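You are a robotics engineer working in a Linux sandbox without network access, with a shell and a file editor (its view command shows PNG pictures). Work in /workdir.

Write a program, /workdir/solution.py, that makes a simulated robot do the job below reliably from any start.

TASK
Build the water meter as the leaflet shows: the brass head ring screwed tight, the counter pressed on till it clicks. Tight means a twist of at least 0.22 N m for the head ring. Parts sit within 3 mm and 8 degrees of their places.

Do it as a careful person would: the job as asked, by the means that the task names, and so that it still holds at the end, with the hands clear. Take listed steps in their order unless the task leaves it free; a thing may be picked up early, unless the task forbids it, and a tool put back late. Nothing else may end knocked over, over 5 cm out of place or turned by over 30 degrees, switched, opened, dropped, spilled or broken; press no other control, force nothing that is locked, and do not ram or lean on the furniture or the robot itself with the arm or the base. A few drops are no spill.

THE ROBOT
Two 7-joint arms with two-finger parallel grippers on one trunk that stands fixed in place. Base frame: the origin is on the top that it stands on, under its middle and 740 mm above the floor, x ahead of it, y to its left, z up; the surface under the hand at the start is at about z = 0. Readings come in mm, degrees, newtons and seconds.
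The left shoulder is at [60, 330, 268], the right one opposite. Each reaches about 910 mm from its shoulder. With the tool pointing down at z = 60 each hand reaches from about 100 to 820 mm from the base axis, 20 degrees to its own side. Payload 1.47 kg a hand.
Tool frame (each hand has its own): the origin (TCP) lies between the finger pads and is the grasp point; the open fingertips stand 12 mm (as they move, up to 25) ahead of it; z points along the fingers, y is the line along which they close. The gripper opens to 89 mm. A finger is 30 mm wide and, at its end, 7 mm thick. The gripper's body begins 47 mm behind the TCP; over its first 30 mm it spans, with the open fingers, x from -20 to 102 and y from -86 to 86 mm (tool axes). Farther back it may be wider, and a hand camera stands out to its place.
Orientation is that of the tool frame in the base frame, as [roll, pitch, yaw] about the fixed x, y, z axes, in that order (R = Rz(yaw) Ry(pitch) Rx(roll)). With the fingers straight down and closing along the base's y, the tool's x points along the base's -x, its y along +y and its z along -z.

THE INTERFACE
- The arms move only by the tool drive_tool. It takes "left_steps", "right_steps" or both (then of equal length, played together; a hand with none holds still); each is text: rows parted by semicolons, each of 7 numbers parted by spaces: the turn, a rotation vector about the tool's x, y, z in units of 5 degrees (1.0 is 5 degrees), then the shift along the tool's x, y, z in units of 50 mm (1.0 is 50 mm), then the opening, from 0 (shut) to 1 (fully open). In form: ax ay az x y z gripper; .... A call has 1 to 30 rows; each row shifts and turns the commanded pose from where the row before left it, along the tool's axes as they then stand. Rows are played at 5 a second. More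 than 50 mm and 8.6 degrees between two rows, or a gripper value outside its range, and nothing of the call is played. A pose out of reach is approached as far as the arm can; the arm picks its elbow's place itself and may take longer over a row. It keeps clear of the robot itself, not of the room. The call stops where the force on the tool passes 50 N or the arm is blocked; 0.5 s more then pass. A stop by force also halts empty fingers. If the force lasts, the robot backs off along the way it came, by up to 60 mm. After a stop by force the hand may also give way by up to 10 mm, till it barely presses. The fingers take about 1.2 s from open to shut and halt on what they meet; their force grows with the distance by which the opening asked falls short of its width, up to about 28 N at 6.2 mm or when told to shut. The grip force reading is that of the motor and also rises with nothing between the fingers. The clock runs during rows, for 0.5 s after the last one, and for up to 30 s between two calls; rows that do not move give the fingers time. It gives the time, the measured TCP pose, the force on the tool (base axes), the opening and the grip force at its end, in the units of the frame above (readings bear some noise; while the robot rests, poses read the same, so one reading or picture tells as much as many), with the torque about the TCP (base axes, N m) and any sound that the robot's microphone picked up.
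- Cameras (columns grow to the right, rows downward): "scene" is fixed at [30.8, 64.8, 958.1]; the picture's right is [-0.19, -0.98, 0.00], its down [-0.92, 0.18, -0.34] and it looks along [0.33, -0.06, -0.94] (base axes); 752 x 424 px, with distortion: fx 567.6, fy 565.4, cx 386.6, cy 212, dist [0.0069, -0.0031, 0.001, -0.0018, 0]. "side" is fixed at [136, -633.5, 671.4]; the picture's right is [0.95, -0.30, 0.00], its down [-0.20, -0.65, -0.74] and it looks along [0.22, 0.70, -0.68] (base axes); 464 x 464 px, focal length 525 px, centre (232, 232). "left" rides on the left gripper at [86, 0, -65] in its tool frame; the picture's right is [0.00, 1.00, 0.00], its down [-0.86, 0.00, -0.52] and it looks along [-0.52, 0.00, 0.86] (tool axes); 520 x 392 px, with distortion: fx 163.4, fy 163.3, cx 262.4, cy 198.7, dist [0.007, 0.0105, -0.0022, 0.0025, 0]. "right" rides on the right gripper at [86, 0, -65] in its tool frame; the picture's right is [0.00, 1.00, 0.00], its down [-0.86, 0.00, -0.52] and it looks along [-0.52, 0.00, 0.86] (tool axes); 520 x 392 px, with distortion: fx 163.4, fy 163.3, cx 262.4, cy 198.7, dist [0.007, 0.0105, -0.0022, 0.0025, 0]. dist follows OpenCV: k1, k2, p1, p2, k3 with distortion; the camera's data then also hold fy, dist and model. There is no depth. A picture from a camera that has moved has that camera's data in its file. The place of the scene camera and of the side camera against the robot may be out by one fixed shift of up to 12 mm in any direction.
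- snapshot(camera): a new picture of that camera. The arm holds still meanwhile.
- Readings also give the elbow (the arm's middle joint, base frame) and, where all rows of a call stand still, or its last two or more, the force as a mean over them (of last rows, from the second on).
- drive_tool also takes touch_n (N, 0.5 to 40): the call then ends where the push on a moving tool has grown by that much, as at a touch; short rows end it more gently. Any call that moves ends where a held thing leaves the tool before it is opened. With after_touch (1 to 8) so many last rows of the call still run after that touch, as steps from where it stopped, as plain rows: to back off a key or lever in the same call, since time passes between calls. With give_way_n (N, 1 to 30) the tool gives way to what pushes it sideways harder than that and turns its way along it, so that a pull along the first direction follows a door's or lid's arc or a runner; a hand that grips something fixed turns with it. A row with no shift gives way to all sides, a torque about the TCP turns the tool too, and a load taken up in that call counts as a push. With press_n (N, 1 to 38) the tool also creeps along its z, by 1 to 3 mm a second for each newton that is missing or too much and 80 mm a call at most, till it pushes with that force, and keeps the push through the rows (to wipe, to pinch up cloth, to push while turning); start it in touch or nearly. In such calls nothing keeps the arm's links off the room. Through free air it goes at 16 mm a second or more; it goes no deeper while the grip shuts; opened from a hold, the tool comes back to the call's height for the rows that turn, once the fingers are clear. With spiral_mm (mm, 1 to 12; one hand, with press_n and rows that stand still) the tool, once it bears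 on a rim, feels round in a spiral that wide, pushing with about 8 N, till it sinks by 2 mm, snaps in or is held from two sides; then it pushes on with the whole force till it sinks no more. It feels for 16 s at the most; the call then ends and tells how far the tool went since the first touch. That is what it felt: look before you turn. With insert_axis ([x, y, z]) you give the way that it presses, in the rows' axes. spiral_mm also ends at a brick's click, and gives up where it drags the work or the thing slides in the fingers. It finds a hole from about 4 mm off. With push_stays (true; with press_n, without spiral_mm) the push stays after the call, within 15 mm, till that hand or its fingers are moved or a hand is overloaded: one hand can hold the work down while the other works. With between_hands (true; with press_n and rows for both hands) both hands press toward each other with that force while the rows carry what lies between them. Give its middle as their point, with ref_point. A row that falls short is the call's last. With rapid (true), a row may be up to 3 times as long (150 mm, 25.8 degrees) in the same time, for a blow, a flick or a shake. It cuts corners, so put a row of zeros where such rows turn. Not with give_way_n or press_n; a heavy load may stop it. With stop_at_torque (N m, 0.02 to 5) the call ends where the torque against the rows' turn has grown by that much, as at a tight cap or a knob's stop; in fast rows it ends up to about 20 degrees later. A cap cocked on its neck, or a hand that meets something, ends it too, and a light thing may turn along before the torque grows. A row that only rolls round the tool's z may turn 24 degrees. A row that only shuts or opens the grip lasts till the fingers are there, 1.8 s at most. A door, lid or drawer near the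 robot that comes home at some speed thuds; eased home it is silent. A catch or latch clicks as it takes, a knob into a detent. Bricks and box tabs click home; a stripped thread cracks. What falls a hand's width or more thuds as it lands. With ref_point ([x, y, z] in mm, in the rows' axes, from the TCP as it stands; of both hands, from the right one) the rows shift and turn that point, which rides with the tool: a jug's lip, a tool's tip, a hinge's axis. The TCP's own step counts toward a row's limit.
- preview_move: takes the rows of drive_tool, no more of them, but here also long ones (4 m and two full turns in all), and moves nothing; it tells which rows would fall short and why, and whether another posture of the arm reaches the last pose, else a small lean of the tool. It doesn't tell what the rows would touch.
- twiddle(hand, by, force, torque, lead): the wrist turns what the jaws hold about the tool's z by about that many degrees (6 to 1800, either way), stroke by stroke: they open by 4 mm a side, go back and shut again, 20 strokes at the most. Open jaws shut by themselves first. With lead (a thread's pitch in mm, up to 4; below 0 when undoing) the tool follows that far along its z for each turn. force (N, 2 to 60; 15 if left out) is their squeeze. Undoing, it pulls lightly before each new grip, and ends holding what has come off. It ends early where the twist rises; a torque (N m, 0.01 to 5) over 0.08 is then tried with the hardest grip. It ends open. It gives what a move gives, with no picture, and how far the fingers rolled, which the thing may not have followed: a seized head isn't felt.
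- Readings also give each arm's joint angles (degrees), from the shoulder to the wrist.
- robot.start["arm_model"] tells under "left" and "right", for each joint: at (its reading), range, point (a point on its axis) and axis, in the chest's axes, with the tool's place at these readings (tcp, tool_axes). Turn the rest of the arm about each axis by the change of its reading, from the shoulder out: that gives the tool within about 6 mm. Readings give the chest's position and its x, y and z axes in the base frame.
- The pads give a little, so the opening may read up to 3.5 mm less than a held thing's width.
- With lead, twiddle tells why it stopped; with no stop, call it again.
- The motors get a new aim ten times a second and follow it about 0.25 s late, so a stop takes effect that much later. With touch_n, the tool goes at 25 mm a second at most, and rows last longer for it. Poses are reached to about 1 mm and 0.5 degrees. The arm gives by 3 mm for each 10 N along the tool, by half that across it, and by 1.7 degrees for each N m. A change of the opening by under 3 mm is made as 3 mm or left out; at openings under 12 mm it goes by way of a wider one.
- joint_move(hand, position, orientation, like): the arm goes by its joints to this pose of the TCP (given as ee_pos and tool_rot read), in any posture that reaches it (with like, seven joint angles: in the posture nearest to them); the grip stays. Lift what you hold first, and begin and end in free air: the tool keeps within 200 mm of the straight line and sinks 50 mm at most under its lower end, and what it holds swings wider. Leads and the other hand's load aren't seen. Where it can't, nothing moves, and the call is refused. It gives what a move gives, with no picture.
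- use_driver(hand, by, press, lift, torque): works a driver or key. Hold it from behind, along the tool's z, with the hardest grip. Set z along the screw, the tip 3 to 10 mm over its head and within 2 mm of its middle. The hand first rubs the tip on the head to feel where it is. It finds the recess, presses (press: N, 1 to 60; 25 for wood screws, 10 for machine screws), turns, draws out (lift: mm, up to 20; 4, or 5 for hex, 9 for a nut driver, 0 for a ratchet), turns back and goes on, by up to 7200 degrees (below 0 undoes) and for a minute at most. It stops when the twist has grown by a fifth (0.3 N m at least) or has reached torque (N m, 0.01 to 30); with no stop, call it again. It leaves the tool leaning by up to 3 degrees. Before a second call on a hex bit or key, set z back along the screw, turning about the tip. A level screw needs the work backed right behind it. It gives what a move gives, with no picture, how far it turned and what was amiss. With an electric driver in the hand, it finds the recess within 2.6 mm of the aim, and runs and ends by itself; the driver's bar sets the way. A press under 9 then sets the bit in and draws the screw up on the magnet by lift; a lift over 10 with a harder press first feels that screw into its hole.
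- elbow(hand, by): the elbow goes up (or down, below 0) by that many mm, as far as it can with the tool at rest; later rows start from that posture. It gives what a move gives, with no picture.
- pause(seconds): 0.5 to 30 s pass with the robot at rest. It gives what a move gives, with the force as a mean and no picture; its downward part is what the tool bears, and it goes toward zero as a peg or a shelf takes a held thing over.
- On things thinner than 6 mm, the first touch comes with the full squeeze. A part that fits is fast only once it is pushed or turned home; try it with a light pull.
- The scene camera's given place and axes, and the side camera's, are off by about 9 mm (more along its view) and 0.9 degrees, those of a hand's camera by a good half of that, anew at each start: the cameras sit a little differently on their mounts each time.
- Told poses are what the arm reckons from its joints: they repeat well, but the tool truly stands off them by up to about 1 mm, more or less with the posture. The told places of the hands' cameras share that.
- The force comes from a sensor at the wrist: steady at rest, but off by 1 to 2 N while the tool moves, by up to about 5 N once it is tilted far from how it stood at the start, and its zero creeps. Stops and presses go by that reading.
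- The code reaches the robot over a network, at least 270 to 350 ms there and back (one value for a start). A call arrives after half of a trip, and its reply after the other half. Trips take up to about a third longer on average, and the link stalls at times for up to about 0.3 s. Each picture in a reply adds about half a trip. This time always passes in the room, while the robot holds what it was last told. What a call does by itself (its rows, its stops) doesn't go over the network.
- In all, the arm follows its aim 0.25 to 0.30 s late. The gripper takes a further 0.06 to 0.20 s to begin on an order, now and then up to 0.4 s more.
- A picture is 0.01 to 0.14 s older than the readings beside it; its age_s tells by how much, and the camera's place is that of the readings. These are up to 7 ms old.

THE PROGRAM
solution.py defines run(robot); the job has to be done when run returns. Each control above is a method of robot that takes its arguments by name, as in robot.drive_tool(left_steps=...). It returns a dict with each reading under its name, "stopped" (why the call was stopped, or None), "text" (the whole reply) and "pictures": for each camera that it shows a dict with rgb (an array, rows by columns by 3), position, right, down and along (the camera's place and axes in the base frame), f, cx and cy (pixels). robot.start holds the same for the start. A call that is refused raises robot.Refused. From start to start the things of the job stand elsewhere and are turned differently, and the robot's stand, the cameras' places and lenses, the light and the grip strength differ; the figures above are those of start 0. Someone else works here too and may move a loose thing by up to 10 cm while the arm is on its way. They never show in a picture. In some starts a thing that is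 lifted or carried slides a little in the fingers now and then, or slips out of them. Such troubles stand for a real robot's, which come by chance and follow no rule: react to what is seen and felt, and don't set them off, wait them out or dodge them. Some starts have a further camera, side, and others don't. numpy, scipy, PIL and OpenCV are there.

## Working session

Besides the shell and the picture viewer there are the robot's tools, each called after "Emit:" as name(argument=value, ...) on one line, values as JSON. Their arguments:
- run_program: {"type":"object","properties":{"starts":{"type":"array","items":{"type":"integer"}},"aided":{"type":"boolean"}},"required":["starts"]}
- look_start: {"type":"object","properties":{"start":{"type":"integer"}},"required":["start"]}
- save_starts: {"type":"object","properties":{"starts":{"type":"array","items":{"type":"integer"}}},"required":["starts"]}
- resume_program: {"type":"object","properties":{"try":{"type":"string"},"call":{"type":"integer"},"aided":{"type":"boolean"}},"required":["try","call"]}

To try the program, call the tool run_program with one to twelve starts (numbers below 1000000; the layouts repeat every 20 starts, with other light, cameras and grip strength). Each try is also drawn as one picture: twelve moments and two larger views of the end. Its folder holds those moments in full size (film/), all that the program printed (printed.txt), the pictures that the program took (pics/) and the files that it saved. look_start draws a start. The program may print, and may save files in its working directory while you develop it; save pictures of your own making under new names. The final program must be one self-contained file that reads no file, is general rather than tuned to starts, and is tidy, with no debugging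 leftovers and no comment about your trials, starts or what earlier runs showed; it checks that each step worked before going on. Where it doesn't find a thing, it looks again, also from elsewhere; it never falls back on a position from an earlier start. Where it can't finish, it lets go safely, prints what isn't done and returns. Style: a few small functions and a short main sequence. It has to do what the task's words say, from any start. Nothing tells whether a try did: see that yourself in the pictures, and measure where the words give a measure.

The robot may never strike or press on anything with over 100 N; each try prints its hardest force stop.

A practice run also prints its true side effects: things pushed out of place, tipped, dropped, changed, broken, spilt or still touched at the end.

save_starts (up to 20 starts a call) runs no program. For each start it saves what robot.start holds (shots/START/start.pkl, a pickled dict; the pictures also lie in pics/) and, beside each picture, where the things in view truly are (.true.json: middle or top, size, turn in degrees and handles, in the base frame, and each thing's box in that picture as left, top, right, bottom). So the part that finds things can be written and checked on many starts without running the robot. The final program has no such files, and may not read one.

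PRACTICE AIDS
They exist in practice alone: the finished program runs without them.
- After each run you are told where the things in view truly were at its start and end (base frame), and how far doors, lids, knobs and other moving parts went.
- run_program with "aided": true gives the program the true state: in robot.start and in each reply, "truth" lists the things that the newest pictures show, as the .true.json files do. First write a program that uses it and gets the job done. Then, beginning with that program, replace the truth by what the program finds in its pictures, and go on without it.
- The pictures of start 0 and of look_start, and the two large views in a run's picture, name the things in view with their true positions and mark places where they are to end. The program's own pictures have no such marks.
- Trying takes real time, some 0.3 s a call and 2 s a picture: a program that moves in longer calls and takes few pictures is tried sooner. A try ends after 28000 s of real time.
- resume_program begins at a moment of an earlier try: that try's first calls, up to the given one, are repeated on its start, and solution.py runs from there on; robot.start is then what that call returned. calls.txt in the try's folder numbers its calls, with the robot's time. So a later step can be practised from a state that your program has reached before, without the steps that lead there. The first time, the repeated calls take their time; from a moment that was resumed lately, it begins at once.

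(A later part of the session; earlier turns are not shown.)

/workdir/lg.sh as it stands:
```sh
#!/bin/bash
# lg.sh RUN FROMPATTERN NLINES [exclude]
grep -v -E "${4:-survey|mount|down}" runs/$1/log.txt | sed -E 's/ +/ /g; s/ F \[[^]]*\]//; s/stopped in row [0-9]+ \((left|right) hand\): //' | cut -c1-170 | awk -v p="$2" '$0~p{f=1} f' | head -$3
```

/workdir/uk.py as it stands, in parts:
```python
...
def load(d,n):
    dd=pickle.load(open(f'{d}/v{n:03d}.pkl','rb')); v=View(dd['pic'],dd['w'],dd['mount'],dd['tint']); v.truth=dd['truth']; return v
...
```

```bash
cd /workdir; ./lg.sh 079_start1 "SCENE drop" 62 "mount|posture|down|open"; grep survey runs/079_start1/log.txt | cut -c1-110
```

```text
SCENE drop strainer basket [-27. 46. 70.]
 true dropped ([243.0, 313.0, 17.0], [0.0, 33.0], 180) tcp [228.9 276.7 119.1] w 46.8 0.0
STUCK SCENE
== mark build strainer basket 192.4
v009 seated strainer q 0.03 p [257.8 229. 22.6] t 0 err [ 14.8 -84. 22.3] tt 180
v010 find strainer q 0.58 p [473.7 330.9 28.2] t 98 err [234.3 34. 8.8] tt 180
v010 find strainer q 0.57 p [459. 379. 30.] t 104 err [225.8 78.8 9. ] tt 180
v010 find strainer q 0.51 p [-83.4 487.2 30.6] t 107 err [-338.1 185.1 8.9] tt 180
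v010 find strainer q 0.43 p [236. 274.5 36.9] t 90 err [ -3.8 -22.1 19.8] tt 180
v011 find strainer q 0.86 p [-108.2 -361.3 23. ] t 84 err [-346. -658.6 7.8] tt 180
v011 find strainer q 0.44 p [ -88.9 -460.7 26.7] t 93 err [-328.4 -789.9 8.9] tt 180
v012 find strainer q 0.45 p [ -89. -460.7 26.6] t 92 err [-328.6 -790. 8.9] tt 180
v012 find strainer q 0.41 p [ -70.2 -584.7 12.4] t 75 err [-299.9 -888.7 -0.2] tt 180
v013 find strainer q 1.02 p [465.7 139.8 27.7] t 96 err [ 225.4 -189.6 9. ] tt 180
v014 rests strainer q 0.87 p [479.3 129.8 1.6] t 26 err [ 229.6 -186. -0.4] tt 180 2 [-0.4 -0.17 0.9 ]
approach right tried 4 trouble 1096.0 2364.0 price 725.0 [-0. -0. -1.] [ -0. -0. -24.21] room [97.35] [ 44. 24. 4. 105. -2. 51. -21.] 21.0
v016 level strainer q 0.43 p [485.5 130.2 5.5] t 0 err [ 242.5 -182.8 5.1] tt 180 [0.2 0.6] 1.19
STUCK the strainer basket has moved
== mark build strainer basket 339.7
v017 seated strainer q 0.03 p [255.4 233.8 24.2] t 0 err [ 12.4 -79.2 23.9] tt 180
v018 find strainer q 0.63 p [ -93.8 -365. 31.1] t 107 err [-331.7 -662.9 9.1] tt 180
v018 find strainer q 0.61 p [ 105.2 -330.7 25.2] t 103 err [-127.3 -631.2 4.6] tt 180
v018 find strainer q 0.44 p [ -72.4 -581.1 12. ] t 73 err [-299.7 -891.3 -0. ] tt 180
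v018 find strainer q 0.43 p [ -88.6 -460.5 26.4] t 92 err [-328.1 -789.7 8.8] tt 180
v019 find strainer q 0.49 p [ -79. -592.1 11.6] t 72 err [-319.7 -889.5 -0.3] tt 180
v020 find strainer q 0.82 p [ 103.6 -398.1 20. ] t 90 err [-145.8 -695.7 3.1] tt 180
v020 find strainer q 0.71 p [ 514.3 -606.2 29.5] t 104 err [ 287. -923.1 8.4] tt 180
v020 find strainer q 0.68 p [ 368.9 -601. -0.2] t 21 err [ 129.1 -919.1 -1.7] tt 180
v020 find strainer q 0.52 p [ 443.8 -607.6 30.8] t 158 err [ 196.9 -915.7 -1.6] tt 180
v020 find strainer q 0.47 p [ -22.5 -564.6 22.3] t 108 err [-250.3 -882.2 0.3] tt 180
v021 find strainer q 1.82 p [241.8 312.4 3.4] t 3 err [-0.7 -1.4 3. ] tt 180
v021 find strainer q 1.64 p [264. 287.7 15.9] t 1 err [ 21. -25.6 15.6] tt 180
v021 find strainer q 0.79 p [499.3 62.2 19.9] t 72 err [ 240.5 -250.5 8.1] tt 180
v024 rests strainer q 0.39 p [500. 61.2 22.6] t 72 err [ 241.2 -251.2 10.8] tt 180 4 [-0.95 0.04 0.32]
v024 find strainer q 0.69 p [-62.5 56. 23.2] t 107 err [-290.5 -251.6 1.2] tt 180
v025 find strainer q 0.61 p [473.2 203.7 3. ] t 22 err [ 233.7 -104.2 1.5] tt 180
v026 find strainer q 0.62 p [470.9 202.5 4.4] t 21 err [ 231.1 -105.5 2.9] tt 180
v026 find strainer q 0.50 p [533.9 227.9 22.4] t 108 err [282.1 -71.9 0.3] tt 180
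v027 find strainer q 1.82 p [253.8 318.3 6.6] t 1 err [11. 5.3 6.2] tt 180
v027 find strainer q 0.85 p [499.5 509.6 14.4] t 72 err [241.4 201.7 2.4] tt 180
v029 rests strainer q 0.56 p [509.1 502.1 35.7] t 86 err [250.7 195.2 19.9] tt 180 3 [-0.93 0.37 0.07]
v029 find strainer q 0.77 p [507.1 343.5 18.9] t 96 err [280.7 30.4 0.2] tt 180
v029 find strainer q 0.72 p [481.9 571.4 27.1] t 107 err [254.7 256.5 5.3] tt 180
v031 rests strainer q 0.65 p [479.3 563. 11.3] t 87 err [251.5 243.3 -4.9] tt 180 3 [ 0.91 -0.4 0.05]
v031 find strainer q 0.41 p [316.2 278. 37.3] t 162 err [ 72.5 -29.9 4.5] tt 180
v032 find strainer q 1.41 p [475.9 563.4 24.8] t 96 err [248.4 244.5 6. ] tt 180
v035 rests strainer q 0.60 p [508.7 558. 15.3] t 84 err [250.1 250.7 0. ] tt 180 4 [-0.93 0.35 0.1 ]
v035 find strainer q 1.18 p [478.9 513.7 24.2] t 91 err [251.3 194.4 7. ] tt 180
v037 rests strainer q 0.78 p [481.4 517.1 21.1] t 73 err [253.9 200.7 9. ] tt 180 3 [ 0.93 -0.2 0.3 ]
approach left tried 10 trouble 2219.0 5719.0 price 1855.0 [ 0.33 -0.07 -0.94] [ -0. -0. -14.17] room [81.51] [ 67. -93. -82. 142. -92. 79. 18.] 45.0
v039 level strainer q 0.48 p [481.4 509.6 17.7] t 73 err [254. 193.2 5.6] tt 180 [0.5 0.61] 1.21
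v039 tilted strainer q 0.58 p [480.7 507.7 16.2] t 72 err [252.5 189.1 4.4] tt 180
STUCK the strainer basket has moved
== mark build strainer basket 718.0
v040 seated strainer q 0.03 p [256.6 228.2 21. ] t 0 err [ 13.6 -84.8 20.6] tt 180
v041 find strainer q 1.36 p [246.2 314.5 1.7] t 1 err [3.5 1.6 1.3] tt 180
v041 find strainer q 1.14 p [475.7 505. 30.4] t 108 err [248.2 188.7 8.3] tt 180
v044 rests strainer q 0.63 p [520.4 522.3 19.5] t 78 err [261.8 213.7 6. ] tt 180 4 [-0.94 0.26 0.21]
v044 find strainer q 0.86 p [121.6 369.9 25.4] t 89 err [-123.6 73.4 8.7] tt 180
v044 find strainer q 0.51 p [143.1 418.1 20.7] t 73 err [-90.4 117.9 8.5] tt 180
v044 find strainer q 0.51 p [170. 468.5 28.7] t 106 err [-82. 168.7 7.2] tt 180
v044 find strainer q 0.46 p [127.1 344.2 -0.2] t 22 err [-121. 27.6 -1.8] tt 180
v000 survey body       q 1.48 p [255.6 231.    3. ] t 0 err [-0.4 -1.   3. ] tt 0
v000 survey counter    q 2.57 p [ 375.6 -120.2    3. ] t 0 err [-1.4  2.8 -1.8] tt 0
v000 survey head ring  q 3.06 p [ 299.  -143.2    3. ] t 0 err [ 0.  -2.2 -1.9] tt 0
v000 survey sealing r  q 2.43 p [216.6  12.2   3. ] t 0 err [-3.4  3.2 -2.1] tt 0
v000 survey chamber c  q 2.47 p [409.4 354.2   3. ] t 0 err [-1.6  1.2  3.1] tt 0
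v000 survey impeller   q 1.33 p [180.4 405.2   3. ] t 0 err [-1.6 -0.8 -2.6] tt 0
v000 survey measuring  q 1.75 p [289. 377.   3.] t 0 err [-1.   3.  -2.1] tt 0
v000 survey strainer   q 1.14 p [ 61.5 460.    3. ] t 0 err [-0.5  0.   2.6] tt 0
```

View /workdir/runs/079_start1/film.png

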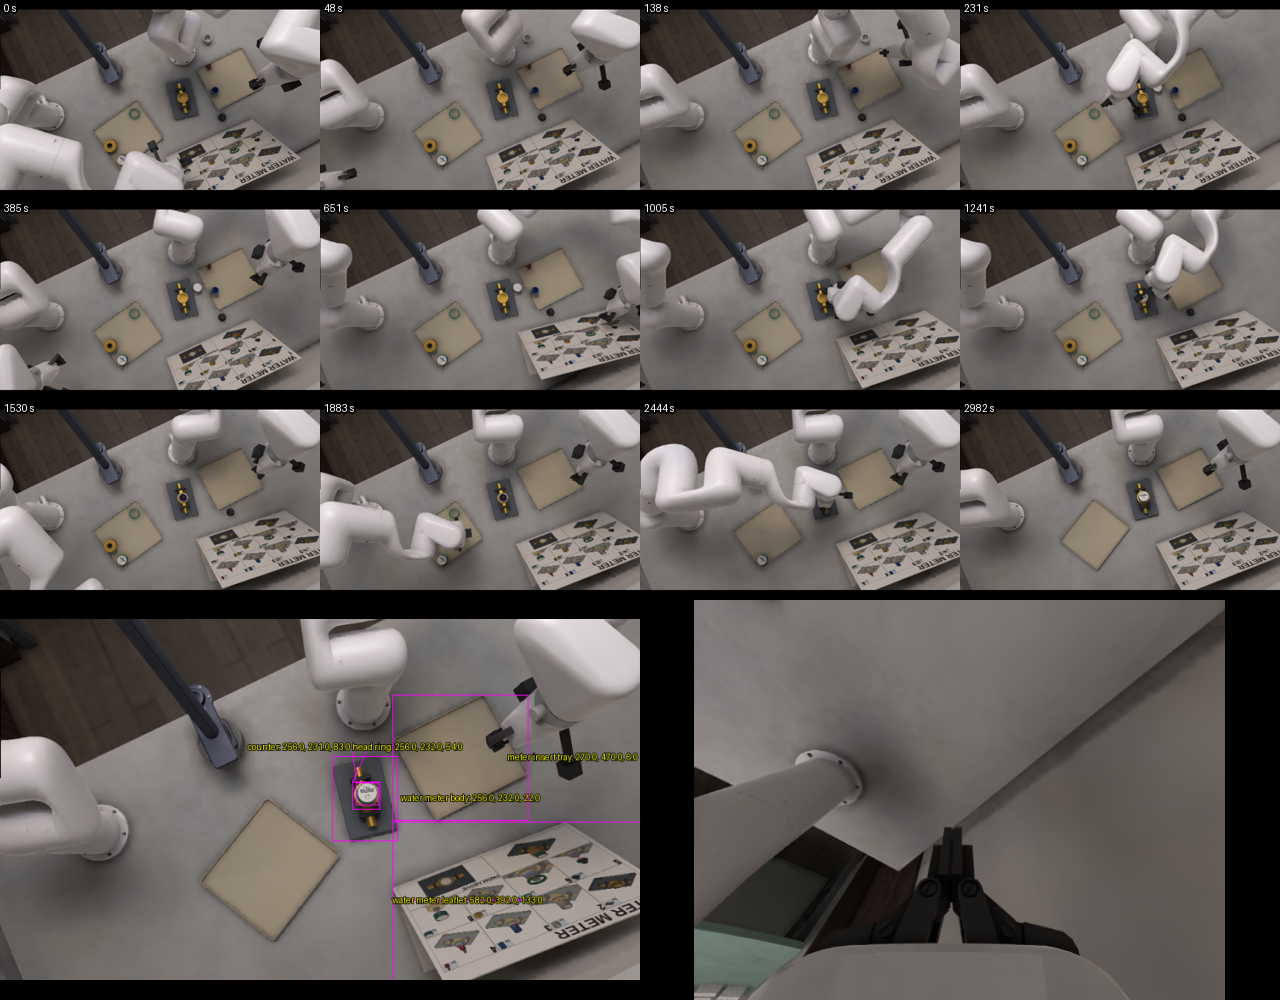

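```bash
cd /workdir; cat > tr.py <<'E'
import pickle,glob,sys,numpy as np
for d in sorted(sum([glob.glob(f'runs/{a}*') for a in sys.argv[1:]],[])):
    last={}
    for f in sorted(glob.glob(d+'/v*.pkl')):
        T=pickle.load(open(f,'rb'))['truth']
        for n in ('water meter leaflet','meter head tray','meter insert tray','water meter body'):
            t=T.get(n)
            if not t: continue
            now=np.array([*t['centre'][:2],[v for k,v in t.items() if 'turn' in k or 'yaw' in k][0]])
            if n in last and np.abs(now-last[n]).max()>3.5: print(d[5:],f[-7:-4],n,last[n],now); last[n]=now
            last.setdefault(n,now)
E
python tr.py 079 076 074 073 072 | grep -v "079_start1.*leaflet"; cat un.py; grep -H " rests " runs/07*/log.txt | sed -E 's/ +/ /g' | python -c "
import sys,re,collections,numpy as np
D=collections.defaultdict(list)
for l in sys.stdin:
    m=re.search(r'rests (\S+ ?\S?) q ([\d.]+).*err \[(.*?)\]',l)
    if m: D[m[1],bool(np.linalg.norm(np.array(m[3].split(),float))<12)].append(float(m[2]))
for k in sorted(D): print(k,sorted(D[k])[:12],len(D[k]))"
```

```text
073_start11 038 meter insert tray [293. 238. -94.] [289. 239. -94.]
079_start1 183 meter head tray [289. -55. -81.] [302. -26. -65.]
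import glob,re,sys,collections,json,numpy as np
Q=collections.defaultdict(list)
for pat in sys.argv[1:]:
  for d in glob.glob(f'runs/{pat}*'):
    s=int(d.split('start')[1])%20; T={}
    for f in glob.glob(f'shots/{s}/pics/*.true.json'):
        j=json.load(open(f)); j=j if isinstance(j,list) else j.get('things',j)
        for t in j: T[t['name'].replace('water meter body','body')[:9].strip()]=t
    for m in re.finditer(r'survey +(.{4,9}?) +q ([\d.]+) p \[(.*?)\]',open(d+'/log.txt').read()):
        Q[m[1].strip()].append((float(m[2]),round(float(np.hypot(*(np.array(m[3].split(),float)-T[m[1].strip()]['centre'])[:2])))),) 
for k,v in Q.items(): print(k,len(v),'low',sorted(v)[:4],'far',sorted(v,key=lambda x:-x[1])[:3])
('chamber c', False) [0.39, 0.41, 0.41, 0.47, 0.47, 1.24] 6
('chamber c', True) [0.74, 0.76, 0.8, 0.82, 0.99, 0.99, 1.03, 1.07, 1.08, 1.09, 1.09, 1.11] 22
('counter', False) [0.25, 0.53] 2
('counter', True) [1.18, 1.2, 1.24, 1.25, 1.31, 1.34, 1.38, 1.39, 1.72, 1.84, 1.85, 1.86] 20
('impeller', True) [0.51, 0.51, 0.53, 0.53, 0.54, 0.55, 0.55, 0.56, 0.57, 0.57, 0.57, 0.58] 78
('measuring', False) [0.38] 1
('measuring', True) [0.78, 0.8, 1.29, 1.43, 1.49, 1.49, 1.55, 1.56, 1.58, 1.59, 1.6, 1.6] 20
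('sealing r', True) [1.39, 1.41, 1.42, 1.44, 1.44, 1.58, 1.61] 7
('strainer', False) [0.39, 0.51, 0.52, 0.54, 0.54, 0.56, 0.6, 0.63, 0.65, 0.78, 0.87, 0.89] 12
('strainer', True) [1.1, 1.13, 1.14, 1.17, 1.19, 1.2, 1.21, 1.23, 1.25, 1.28, 1.28, 1.36] 26
```

```bash
cd /workdir; ./lg.sh 079_start1 "SCENE drop head" 24 "mount|posture|open"; ls runs/079_start1/pics | head -8; cat runs/079_start1/pics/$(ls runs/079_start1/pics | grep json | sed -n 6p) | head -c 600; python - <<'E'
import cv2,glob,numpy as np
ims=[]
for r in ('079_start1','076_start117','076_start118'):
    fs=[f for f in sorted(glob.glob(f'runs/{r}/pics/*.png')) if not f.split('/')[-1].startswith('000')][:8]
    ims.append(np.hstack([cv2.resize(cv2.imread(f),(390,294),interpolation=cv2.INTER_AREA) for f in (fs[0],fs[2],fs[4],fs[6])]))
cv2.imwrite('tmp/a.png',np.vstack(ims))
E
```

```text
SCENE drop head ring [-30. -25. 98.]
 true dropped ([248.0, 110.0, 28.0], [-7.0, 62.0], 90) tcp [225.1 207.8 134.4] w 65.2 0.3
STUCK SCENE
== mark build head ring 2223.1
v150 seated head ring q 0.08 p [252.6 232.9 38. ] t 0 err [ 4.6 122.9 27.1] tt 90
v152 seated sealing r q 1.15 p [258. 230.7 47.3] t 0 err [-1. -0.3 -1.8] tt 13
v152 caught sealing r q 0.52 p [256.6 234.1 57.3] t 25 err [-0.8 3. 7.8] tt 13
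v153 find head ring q 1.26 p [228.9 94.1 31.1] t 104 err [-3.7 -9.5 -0.9] tt 90
v156 rests head ring q 1.54 p [263.7 116.9 28.9] t 90 err [-0. 0.3 1.1] tt 90 4 [-0.92 -0.38 0.01]
approach right tried 2 trouble 1273.0 4273.0 price 828.0 [ 0.39 0.16 -0.91] [ -0. -0. -11.8] room [64.17] [ 70. 1. 2. 138. -39. 31. -98.] 76.0
v158 level head ring q 2.51 p [265.3 117.6 27.9] t 90 err [1.5 1.1 0.1] tt 90 [2.56 2.5 ] 1.0
down [0.3 0.1 0.4]
v159 level head ring q 2.33 p [264.6 117.3 28.8] t 90 err [0.8 0.7 0.9] tt 90 [2.41 2.35 2.34] 1.01
== mark grip head ring 2291.3
 * 2319.0 right [161.8 119.2 23.9] w 54.5 "touch
 * 2321.7 right [161.6 119.1 23.9] w 54.5 "touch
 true release ([160.0, 130.0, 18.0], [0.0, 37.0], 3) tcp [161.6 119.1 23.9] w 54.5 27.3
v160 find head ring q 2.32 p [161.8 132. -0.9] t 1 err [ 0.5 2. -0.8] tt 0
v163 rests head ring q 2.13 p [161.2 130.9 1.2] t 1 err [-0.1 0.8 1.3] tt 0 4 [-0.02 -0.01 1. ]
approach right tried 1 trouble 679.0 1966.0 price 301.0 [-0. -0. -1.] [ -0. -0. -21.78] room [96.71] [119. 6. -46. 136. 6. 40. 19.] 51.0
v165 level head ring q 2.27 p [159.6 129.5 -0.6] t 0 err [-1.4 -0.5 -0.5] tt 0 [1.81 2.72] 1.02
down [-0.3 0.1 0. ]
v166 level head ring q 2.43 p [159.8 129.7 -0.3] t 0 err [-1.2 -0.3 -0.2] tt 0 [1.77 2.74 2.8 ] 1.01
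== mark grip head ring 2394.8
000_left.json
000_left.png
000_right.json
000_right.png
000_scene.json
000_scene.png
000_side.json
000_side.png
{"position": [314.8, -5.4, 264.9], "right": [-0.9847, -0.1742, 0.0003], "down": [-0.1489, 0.8422, 0.5183], "along": [-0.0906, 0.5103, -0.8552], "f": 163.4, "cx": 262.4, "cy": 198.7, "fy": 163.3, "dist": [0.007, 0.0105, -0.0022, 0.0025, 0], "model": "radial", "age_s": 0.107}
```

View /workdir/tmp/a.png

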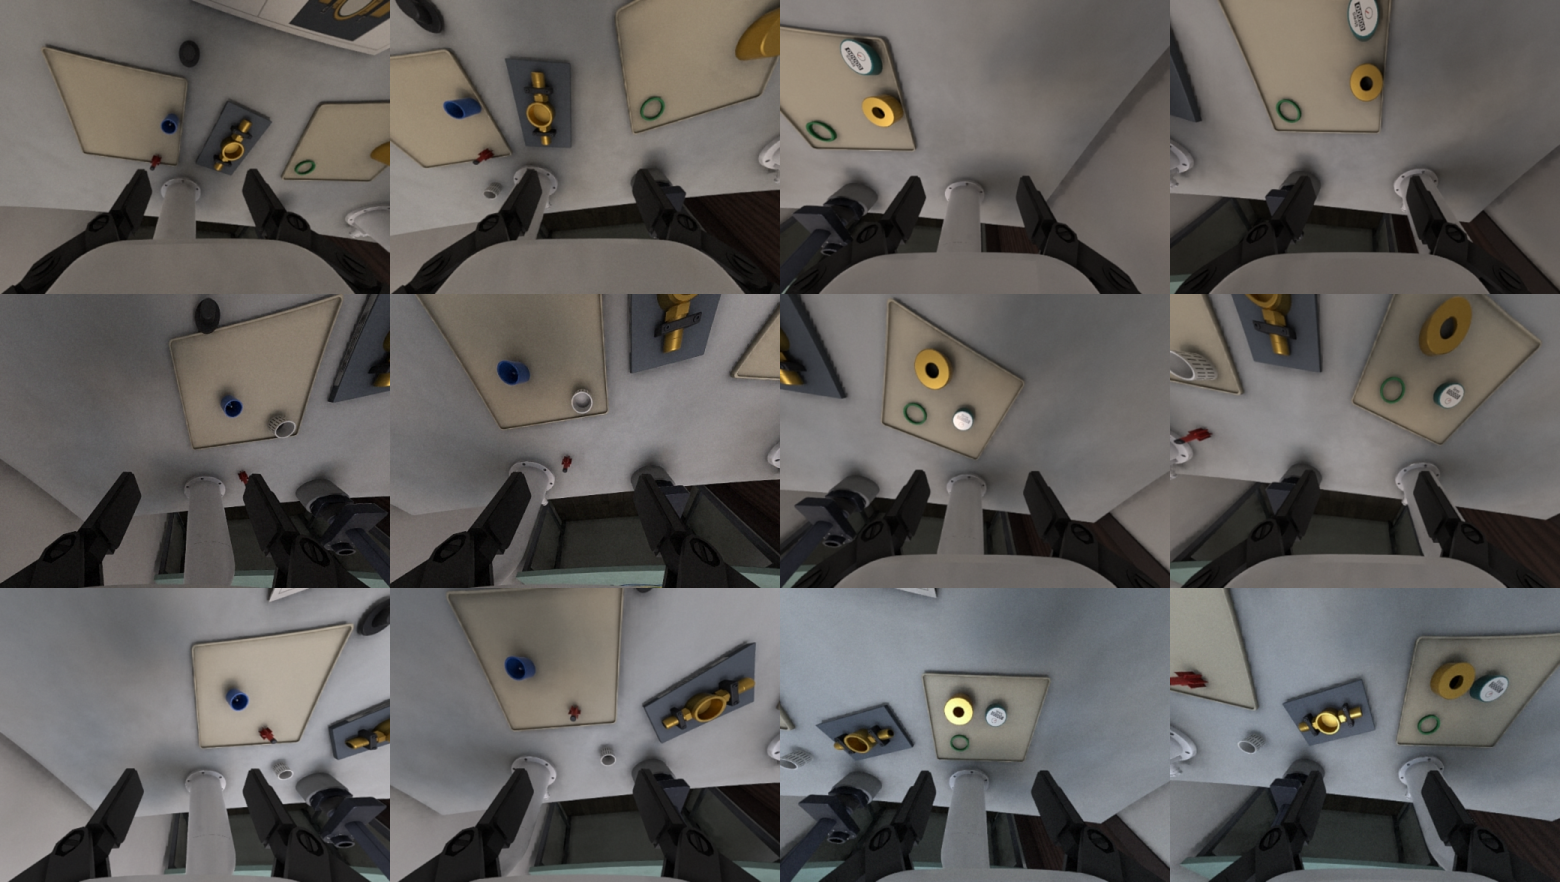

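```bash
cd /workdir; ./lg.sh 079_start1 "SCENE drop counter" 34 "mount|open"; python - <<'E'
import cv2,glob,numpy as np
ims=[cv2.resize(cv2.imread(f'shots/{s}/pics/000_{side}.png' if glob.glob(f'shots/{s}/pics/000_{side}.png') else glob.glob(f'shots/{s}/pics/*{side}.png')[0]),(390,294),interpolation=cv2.INTER_AREA) for s in (1,3,7,12,14,18) for side in ('left','right')]
cv2.imwrite('tmp/a.png',np.vstack([np.hstack(ims[i:i+4]) for i in range(0,12,4)]))
E
```

```text
SCENE drop counter [-21. -35. 97.]
 true dropped ([182.0, 73.0, 12.0], [0.0, 24.0], 180) tcp [236.7 195.3 133.5] w 52.4 0.2
STUCK SCENE
== mark build counter 2598.3
v174 seated counter q 0.04 p [260.8 228.9 75.5] t 0 err [ 78.8 155.9 75.7] tt 180
v175 find counter q 1.75 p [184.1 76.1 29.2] t 176 err [3. 3.3 5. ] tt 180
v175 find counter q 0.42 p [226.9 190.4 16.4] t 19 err [ 46.8 113.9 16. ] tt 180
v176 find counter q 1.74 p [181. 73. 24.3] t 179 err [-1. -0.3 0.1] tt 180
v179 rests counter q 1.72 p [181.8 73.4 25.8] t 179 err [-0. 0.2 1.6] tt 180 4 [ 0.01 -0.01 -1. ]
approach right tried 1 trouble 665.0 1684.0 price 253.0 [-0.4 -0.14 -0.91] [ -0. -0. -26.53] room [92.36] [ 37. 13. 22. 126. 12. 63. 32.] 63.0
v181 level counter q 2.56 p [180.9 73.3 24.6] t 179 err [-0.9 0.2 0.4] tt 180 [2.6 2.52] 1.04
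down [-0.2 0.3 0.9]
v182 level counter q 2.30 p [181. 73.3 24.7] t 179 err [-0.8 0.2 0.5] tt 180 [2.6 2.51 1.8 ] 1.05
== mark grip counter 2745.6
 * 2772.2 right [317.8 -1.1 40.9] w 42.8 "touch
 * 2774.7 right [317.8 -1.1 40.5] w 42.8 "touch
 true release ([299.0, 9.0, 27.0], [1.0, 52.0], 90) tcp [318. -1.2 40.6] w 42.8 27.1
v183 find counter q 1.63 p [312.3 3.2 23.8] t 91 err [ 2.2 -0.6 -3.5] tt 90
v186 rests counter q 1.34 p [310.4 4.1 28.4] t 92 err [0.3 0.2 1. ] tt 90 4 [-0.91 0.42 -0.03]
approach right tried 1 trouble 358.0 3858.0 price -92.0 [ 0.38 -0.18 -0.91] [ -0. -0. -13.54] room [66.56] [ 33. -7. 30. 149. -33. 41. -66.] 72.0
v188 level counter q 2.35 p [310.6 4.3 27.8] t 92 err [0.5 0.4 0.4] tt 90 [2.37 2.62] 1.01
down [-0.3 0. 0.2]
v189 level counter q 2.03 p [310.7 4.3 27.8] t 92 err [0.6 0.4 0.4] tt 90 [2.35 2.61 1.48] 1.01
== mark grip counter 2832.3
 posture [ 17. -0. -17. 0. -1. -1. 1.] 1.0
 * 2853.4 right [289.5 -82.1 31.3] w 42.0 "touch
 * 2856.0 right [289.4 -82.2 31.1] w 42.0 "touch
 true release ([278.0, -76.0, 18.0], [5.0, 31.0], 2) tcp [289.2 -82.1 31.1] w 42.0 27.3
v190 find counter q 2.43 p [281. -74.9 1.5] t 1 err [ 3.1 1.1 -3.3] tt 0
v193 rests counter q 1.98 p [278.3 -75.1 6.7] t 0 err [0.4 0.9 1.9] tt 0 4 [ 0. -0. 1.]
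approach right tried 1 trouble 299.0 1312.0 price -151.0 [ 0. 0. -1.] [ -0. -0. -23.55] room [104.95] [ 28. -20. 14. 159. 7. 41. -145.] 80.0
v195 level counter q 2.79 p [279.4 -74.7 4.8] t 0 err [1.4 1.3 0. ] tt 0 [2.89 3.03] 1.01
down [0.2 0. 0. ]
v196 level counter q 2.74 p [279.2 -75. 5.4] t 0 err [1.2 1. 0.6] tt 0 [2.81 2.96 2.73] 1.01
```

View /workdir/tmp/a.png

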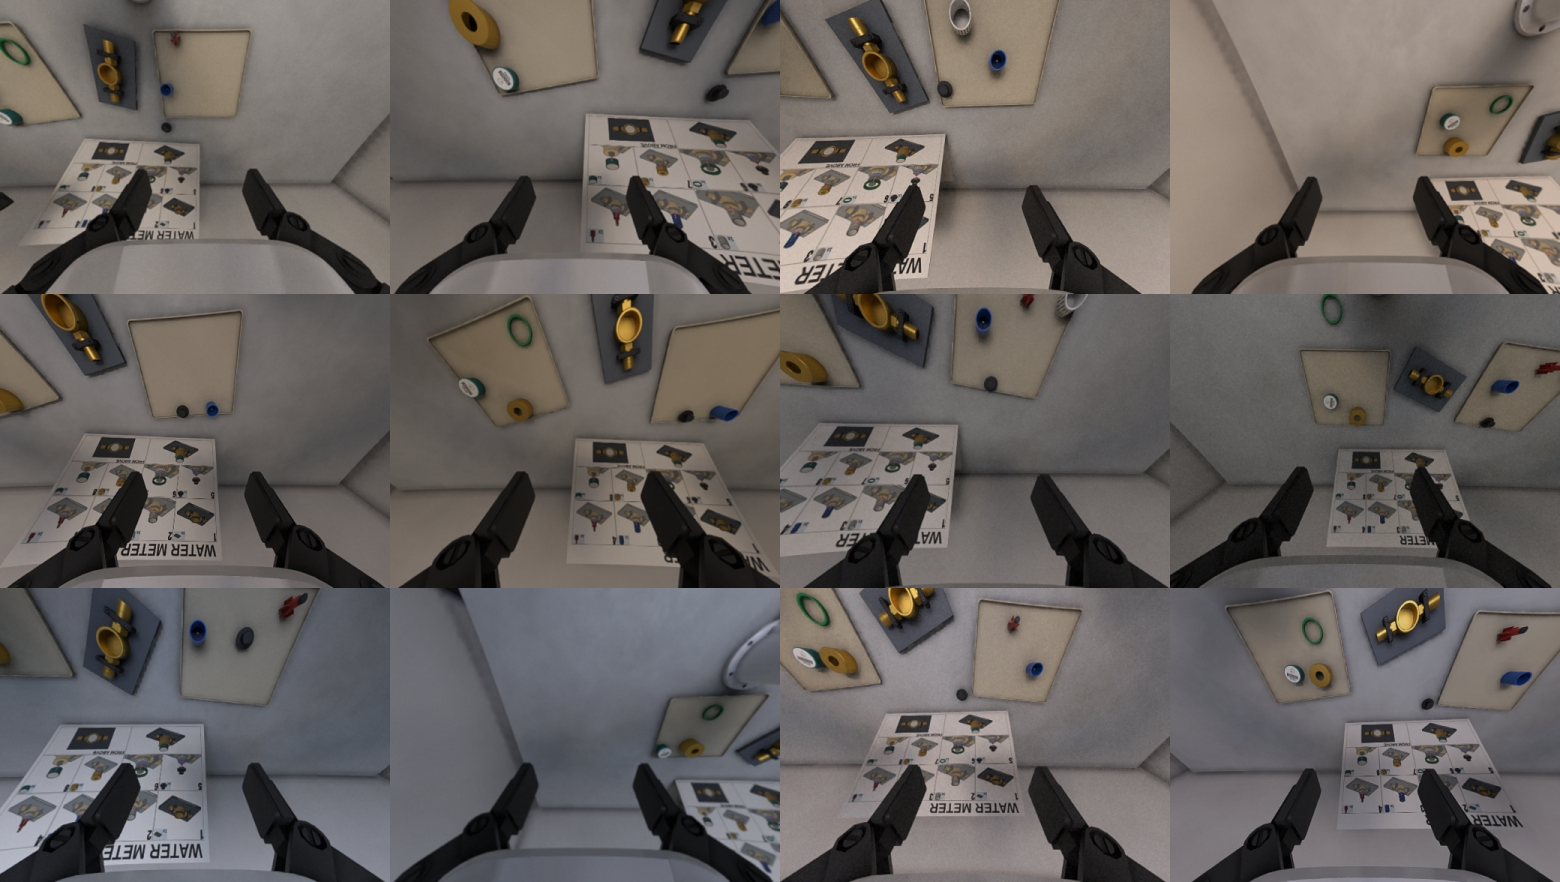

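```bash
cd /workdir; ./lg.sh 079_start0 "SCENE drop chamber cover" 62 "mount|open|seated|caught|mark|find"; ./lg.sh 079_start3 "SCENE drop chamber cover" 36 "mount|open|seated|caught|mark|find"
```

```text
SCENE drop chamber cover [-26. 45. 87.]
 true dropped ([316.0, 24.0, 27.0], [14.0, 40.0], 0) tcp [315.3 24.4 128.2] w 30.1 0.1
STUCK SCENE
v080 rests chamber c q 1.11 p [315.6 24.2 14. ] t 1 err [-0.4 0. 0. ] tt 0 4 [ 0.01 -0.01 1. ]
approach left tried 1 trouble 894.0 1879.0 price 444.0 [-0. 0. -1.] [ -0. -0. -24.99] room [109.9] [ 16. -14. 29. 150. 10. 43. -22.] 25.0
v082 level chamber c q 1.72 p [315.1 24.6 13.2] t 0 err [-0.9 0.6 -0.7] tt 0 [1.81 1.59] 1.01
 * 1146.2 left [315.2 24.8 60.9] w 36.0 "touch
 * 1148.8 left [315.3 24.6 60.9] w 36.0 "touch
down [0.3 0. 7.6]
STUCK the fingers met something on the way to the chamber cover
v087 rests chamber c q 1.09 p [315.8 24. 13.9] t 1 err [-0.3 -0.2 0. ] tt 0 4 [-0.01 -0.01 1. ]
approach left tried 1 trouble 865.0 2044.0 price 415.0 [ 0. -0. -1.] [ -0. -0. -24.99] room [75.72] [-15. -23. 60. 148. 27. 47. 144.] 40.0
v089 level chamber c q 1.12 p [315.8 24.7 15.1] t 0 err [-0.2 0.7 1.2] tt 0 [1.17 1.07] 1.01
 * 1209.2 left [316.3 25.2 60.7] w 36.0 "touch
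 * 1211.8 left [316.3 25.3 60.7] w 36.0 "touch
down [0.6 0.6 5.4]
STUCK the fingers met something on the way to the chamber cover
v094 rests chamber c q 1.03 p [315.5 23.9 14.6] t 0 err [-0.5 -0.1 0.7] tt 0 4 [-0. 0. 1.]
approach left tried 1 trouble 1182.0 2185.0 price 738.0 [ 0. -0. -1.] [ -0. -0. -24.99] room [100.68] [ 7. -15. 39. 150. 14. 43. -165.] 29.0
v096 level chamber c q 1.23 p [316.5 23.9 13.6] t 0 err [ 0.5 -0.1 -0.3] tt 0 [1.04 1.38] 1.01
 * 1352.3 left [316.2 23.6 60.8] w 36.3 "touch
 * 1354.9 left [316.1 23.5 60.8] w 36.3 "touch
down [-0.4 -0.5 7. ]
STUCK the fingers met something on the way to the chamber cover
v101 rests chamber c q 1.08 p [316. 23.9 14.8] t 1 err [-0.2 -0.1 0.9] tt 0 4 [-0.02 0. 1. ]
approach left tried 1 trouble 1060.0 2040.0 price 611.0 [ 0. 0. -1.] [ -0. -0. -24.99] room [81.05] [ -9. -20. 55. 149. 23. 46. -72.] 35.0
v103 level chamber c q 1.66 p [315.7 24.4 14. ] t 0 err [-0.3 0.4 0.1] tt 0 [1.55 1.57] 1.0
down [-0.1 -0.4 0.1]
v104 level chamber c q 1.54 p [315.8 24.6 13.7] t 0 err [-0.2 0.6 -0.2] tt 0 [1.58 1.58 1.29] 1.0
v105 same chamber c q 1.65 p [334.1 18.7 87.7] t 0 err [ 0.1 0.8 -0.2] tt 1
v105 slid chamber c q 1.72 p [333.7 18.5 87.9] t 0 err [-0.3 0.5 0. ] tt 1
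v105 meter body q 1.19 p [340.5 -19.8 0. ] t 0 err [0.5 0.2 0. ] tt 0
 miss 20.2
 * 1449.5 left [340.3 -20.1 97. ] w 20.1 "touch
 miss -0.5
 miss -0.5
 true release ([340.0, -20.0, 70.0], [57.0, 83.0], 0) tcp [340.3 -20.1 97. ] w 20.1 28.7
approach right tried 2 trouble 383.0 586.0 price 36.0 [-0.37 -0.21 -0.91] [ 13.5 21.7 -23.53] room [102.6] [ 68. -17. -15. 156. 6. 63. -160.] 36.0
v109 level sealing r q 2.86 p [ 149.5 -195.8 1.8] t 0 err [-0.5 0.2 1.7] tt 0 [2.72 3.09] 1.01
down [ 0.3 -0.5 0.2]
v110 level sealing r q 2.68 p [ 149.5 -196.2 0.7] t 0 err [-0.5 -0.2 0.6] tt 0 [2.66 3.05 2.75] 1.01
 posture [-13. 1. 13. -1. 5. 2. -4.] 1.0
SCENE drop sealing ring [ 0. -47. 98.]
 true dropped ([350.0, -67.0, 18.0], [14.0, 22.0], 0) tcp [362.5 -62.7 131.8] w 13.9 0.0
STUCK SCENE
v116 rests sealing r q 1.44 p [348.1 -67.5 14.5] t 2 err [-1.8 -0.6 0.4] tt 0 4 [ 0.02 -0.03 1. ]
approach right tried 3 trouble 368.0 2144.0 price 54.0 [-0. 0.42 -0.91] [ 13.5 21.7 -23.53] room [46.5] [ -31. -29. 60. 156. 69. 51. -113.] 16.0
v118 level sealing r q 2.04 p [348.3 -69.2 13.6] t 0 err [-1.7 -2.2 -0.5] tt 0 [2.3 1.97] 0.96
 * 1616.2 right [370. -66.7 55.1] w 13.9 "touch
 * 1618.8 right [370.4 -66.8 55.1] w 13.9 "touch
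down [0.3 0.3 9.7]
STUCK the fingers met something on the way to the sealing ring
v123 rests sealing r q 1.61 p [349. -68. 14.5] t 1 err [-1. -1.1 0.4] tt 0 3 [-0. -0.02 1. ]
approach right tried 3 trouble 455.0 1885.0 price 31.0 [-0.32 0.27 -0.91] [ 13.5 -21.7 -23.53] room [111.71] [ 17. -10. 9. 150. 30. 55. -135.] 18.0
v125 level sealing r q 2.29 p [349.7 -68.3 14.6] t 0 err [-0.3 -1.3 0.5] tt 0 [2.21 2.42] 1.01
down [0. 0.3 0. ]
v126 level sealing r q 2.21 p [349.6 -68.4 14.9] t 0 err [-0.4 -1.4 0.8] tt 0 [2.22 2.41 2.09] 1.01
v127 same sealing r q 2.15 p [363.6 -49.1 98.3] t 0 err [-0.4 -1.1 0.2] tt 0
v127 slid sealing r q 2.21 p [363.3 -48.8 98.6] t 3 err [-0.6 -1. 0.5] tt 0
v127 meter body q 1.44 p [339.9 -20.8 0. ] t 0 err [-0.1 -0.8 0. ] tt 0
 hang 0.3
 true release ([339.0, -21.0, 71.0], [66.0, 75.0], 1) tcp [321.3 -31.8 99.3] w 4.0 25.8
SCENE drop chamber cover [ 7. 36. 87.]
 true dropped ([392.0, -31.0, 14.0], [-11.0, 40.0], 116) tcp [359.7 -79.8 126.5] w 30.0 0.1
STUCK SCENE
v084 rests chamber c q 0.41 p [345. -62.6 37.2] t 121 err [-43.6 -42.3 16.4] tt 116 4 [ 0.26 -0.82 -0.52]
v088 rests chamber c q 0.82 p [399.5 -22.3 20.1] t 109 err [-0.7 -0.6 1.9] tt 116 4 [-0.63 -0.71 -0.32]
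approach left tried 7 trouble 2301.0 4801.0 price 1961.0 [-0.06 -0.07 -1. ] [ -0. -0. -14.23] room [88.04] [ 28. 6. 17. 135. 5. 39. -90.] 52.0
v090 level chamber c q 0.91 p [401.3 -20.5 16.8] t 109 err [ 1.1 1.2 -1.4] tt 116 [0.86 0.99] 1.09
 * 1190.6 left [390.1 -33.3 37.7] w 51.9 "touch
 * 1193.5 left [390.5 -33.6 37.5] w 51.9 "touch
 * 1196.4 left [390.7 -33. 37.4] w 51.9 "touch
down [ 0. 0.7 12.8]
STUCK the fingers met something on the way to the chamber cover
v095 rests chamber c q 0.76 p [400.4 -22.5 21.7] t 117 err [-0.3 0.8 1.7] tt 116 4 [-0.67 -0.59 -0.45]
approach left tried 6 trouble 2374.0 4374.0 price 2014.0 [ 0.07 0.06 -1. ] [ -0. -0. -15.89] room [88.78] [ 37. 6. 11. 135. -10. 40. -82.] 61.0
v097 level chamber c q 0.89 p [402.3 -21.1 18.4] t 117 err [ 1.6 2.1 -1.5] tt 116 [0.87 0.93] 1.1
 * 1260.9 left [388.5 -34.1 38.3] w 51.9 "touch
 * 1263.8 left [388.8 -34.3 38.1] w 51.9 "touch
 * 1266.6 left [388.1 -33.5 37.7] w 51.9 "touch
down [-0.3 -0.3 12.1]
STUCK the fingers met something on the way to the chamber cover
v102 rests chamber c q 0.74 p [399.6 -22.1 20. ] t 111 err [-0.7 -0. 1.2] tt 116 4 [-0.64 -0.68 -0.36]
approach left tried 7 trouble 3015.0 4515.0 price 2669.0 [-0.06 -0.06 -1. ] [ -0. -0. -14.4] room [87.81] [ 33. 6. 12. 135. 6. 39. -93.] 52.0
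v104 level chamber c q 1.03 p [401. -20.9 17.8] t 111 err [ 0.6 1.2 -1. ] tt 116 [1.07 0.98] 1.05
 * 1407.2 left [389.7 -32.9 37.8] w 51.9 "touch
 * 1410.1 left [390. -32.8 37.8] w 51.9 "touch
down [ 0.2 -0.1 12.6]
STUCK the fingers met something on the way to the chamber cover
v109 rests chamber c q 0.80 p [398.8 -23.6 19.2] t 104 err [-2.2 -1.6 2. ] tt 116 4 [-0.68 -0.69 -0.25]
approach left tried 7 trouble 3328.0 4328.0 price 2958.0 [-0.06 -0.06 -1. ] [ -0. -0. -14.23] room [88.42] [ 47. 6. -2. 134. 8. 39. -96.] 53.0
v111 level chamber c q 0.95 p [399.5 -22.4 18.3] t 104 err [-1.4 -0.4 1.1] tt 116 [0.87 0.92] 1.05
 * 1472.0 left [388.1 -34.8 37.8] w 51.9 "touch
 * 1474.8 left [388.2 -34.9 37.8] w 51.9 "touch
down [ 0.7 -0.4 9.9]
v112 level chamber c q 0.94 p [399.6 -22.5 18.1] t 104 err [-1.3 -0.5 0.8] tt 116 [0.88 0.92 0.89] 1.01
 posture [-12. -1. 12. 0. -2. -2. 2.] 1.0
 * 1496.7 left [294.5 91.8 41.9] w 34.7 "touch
```

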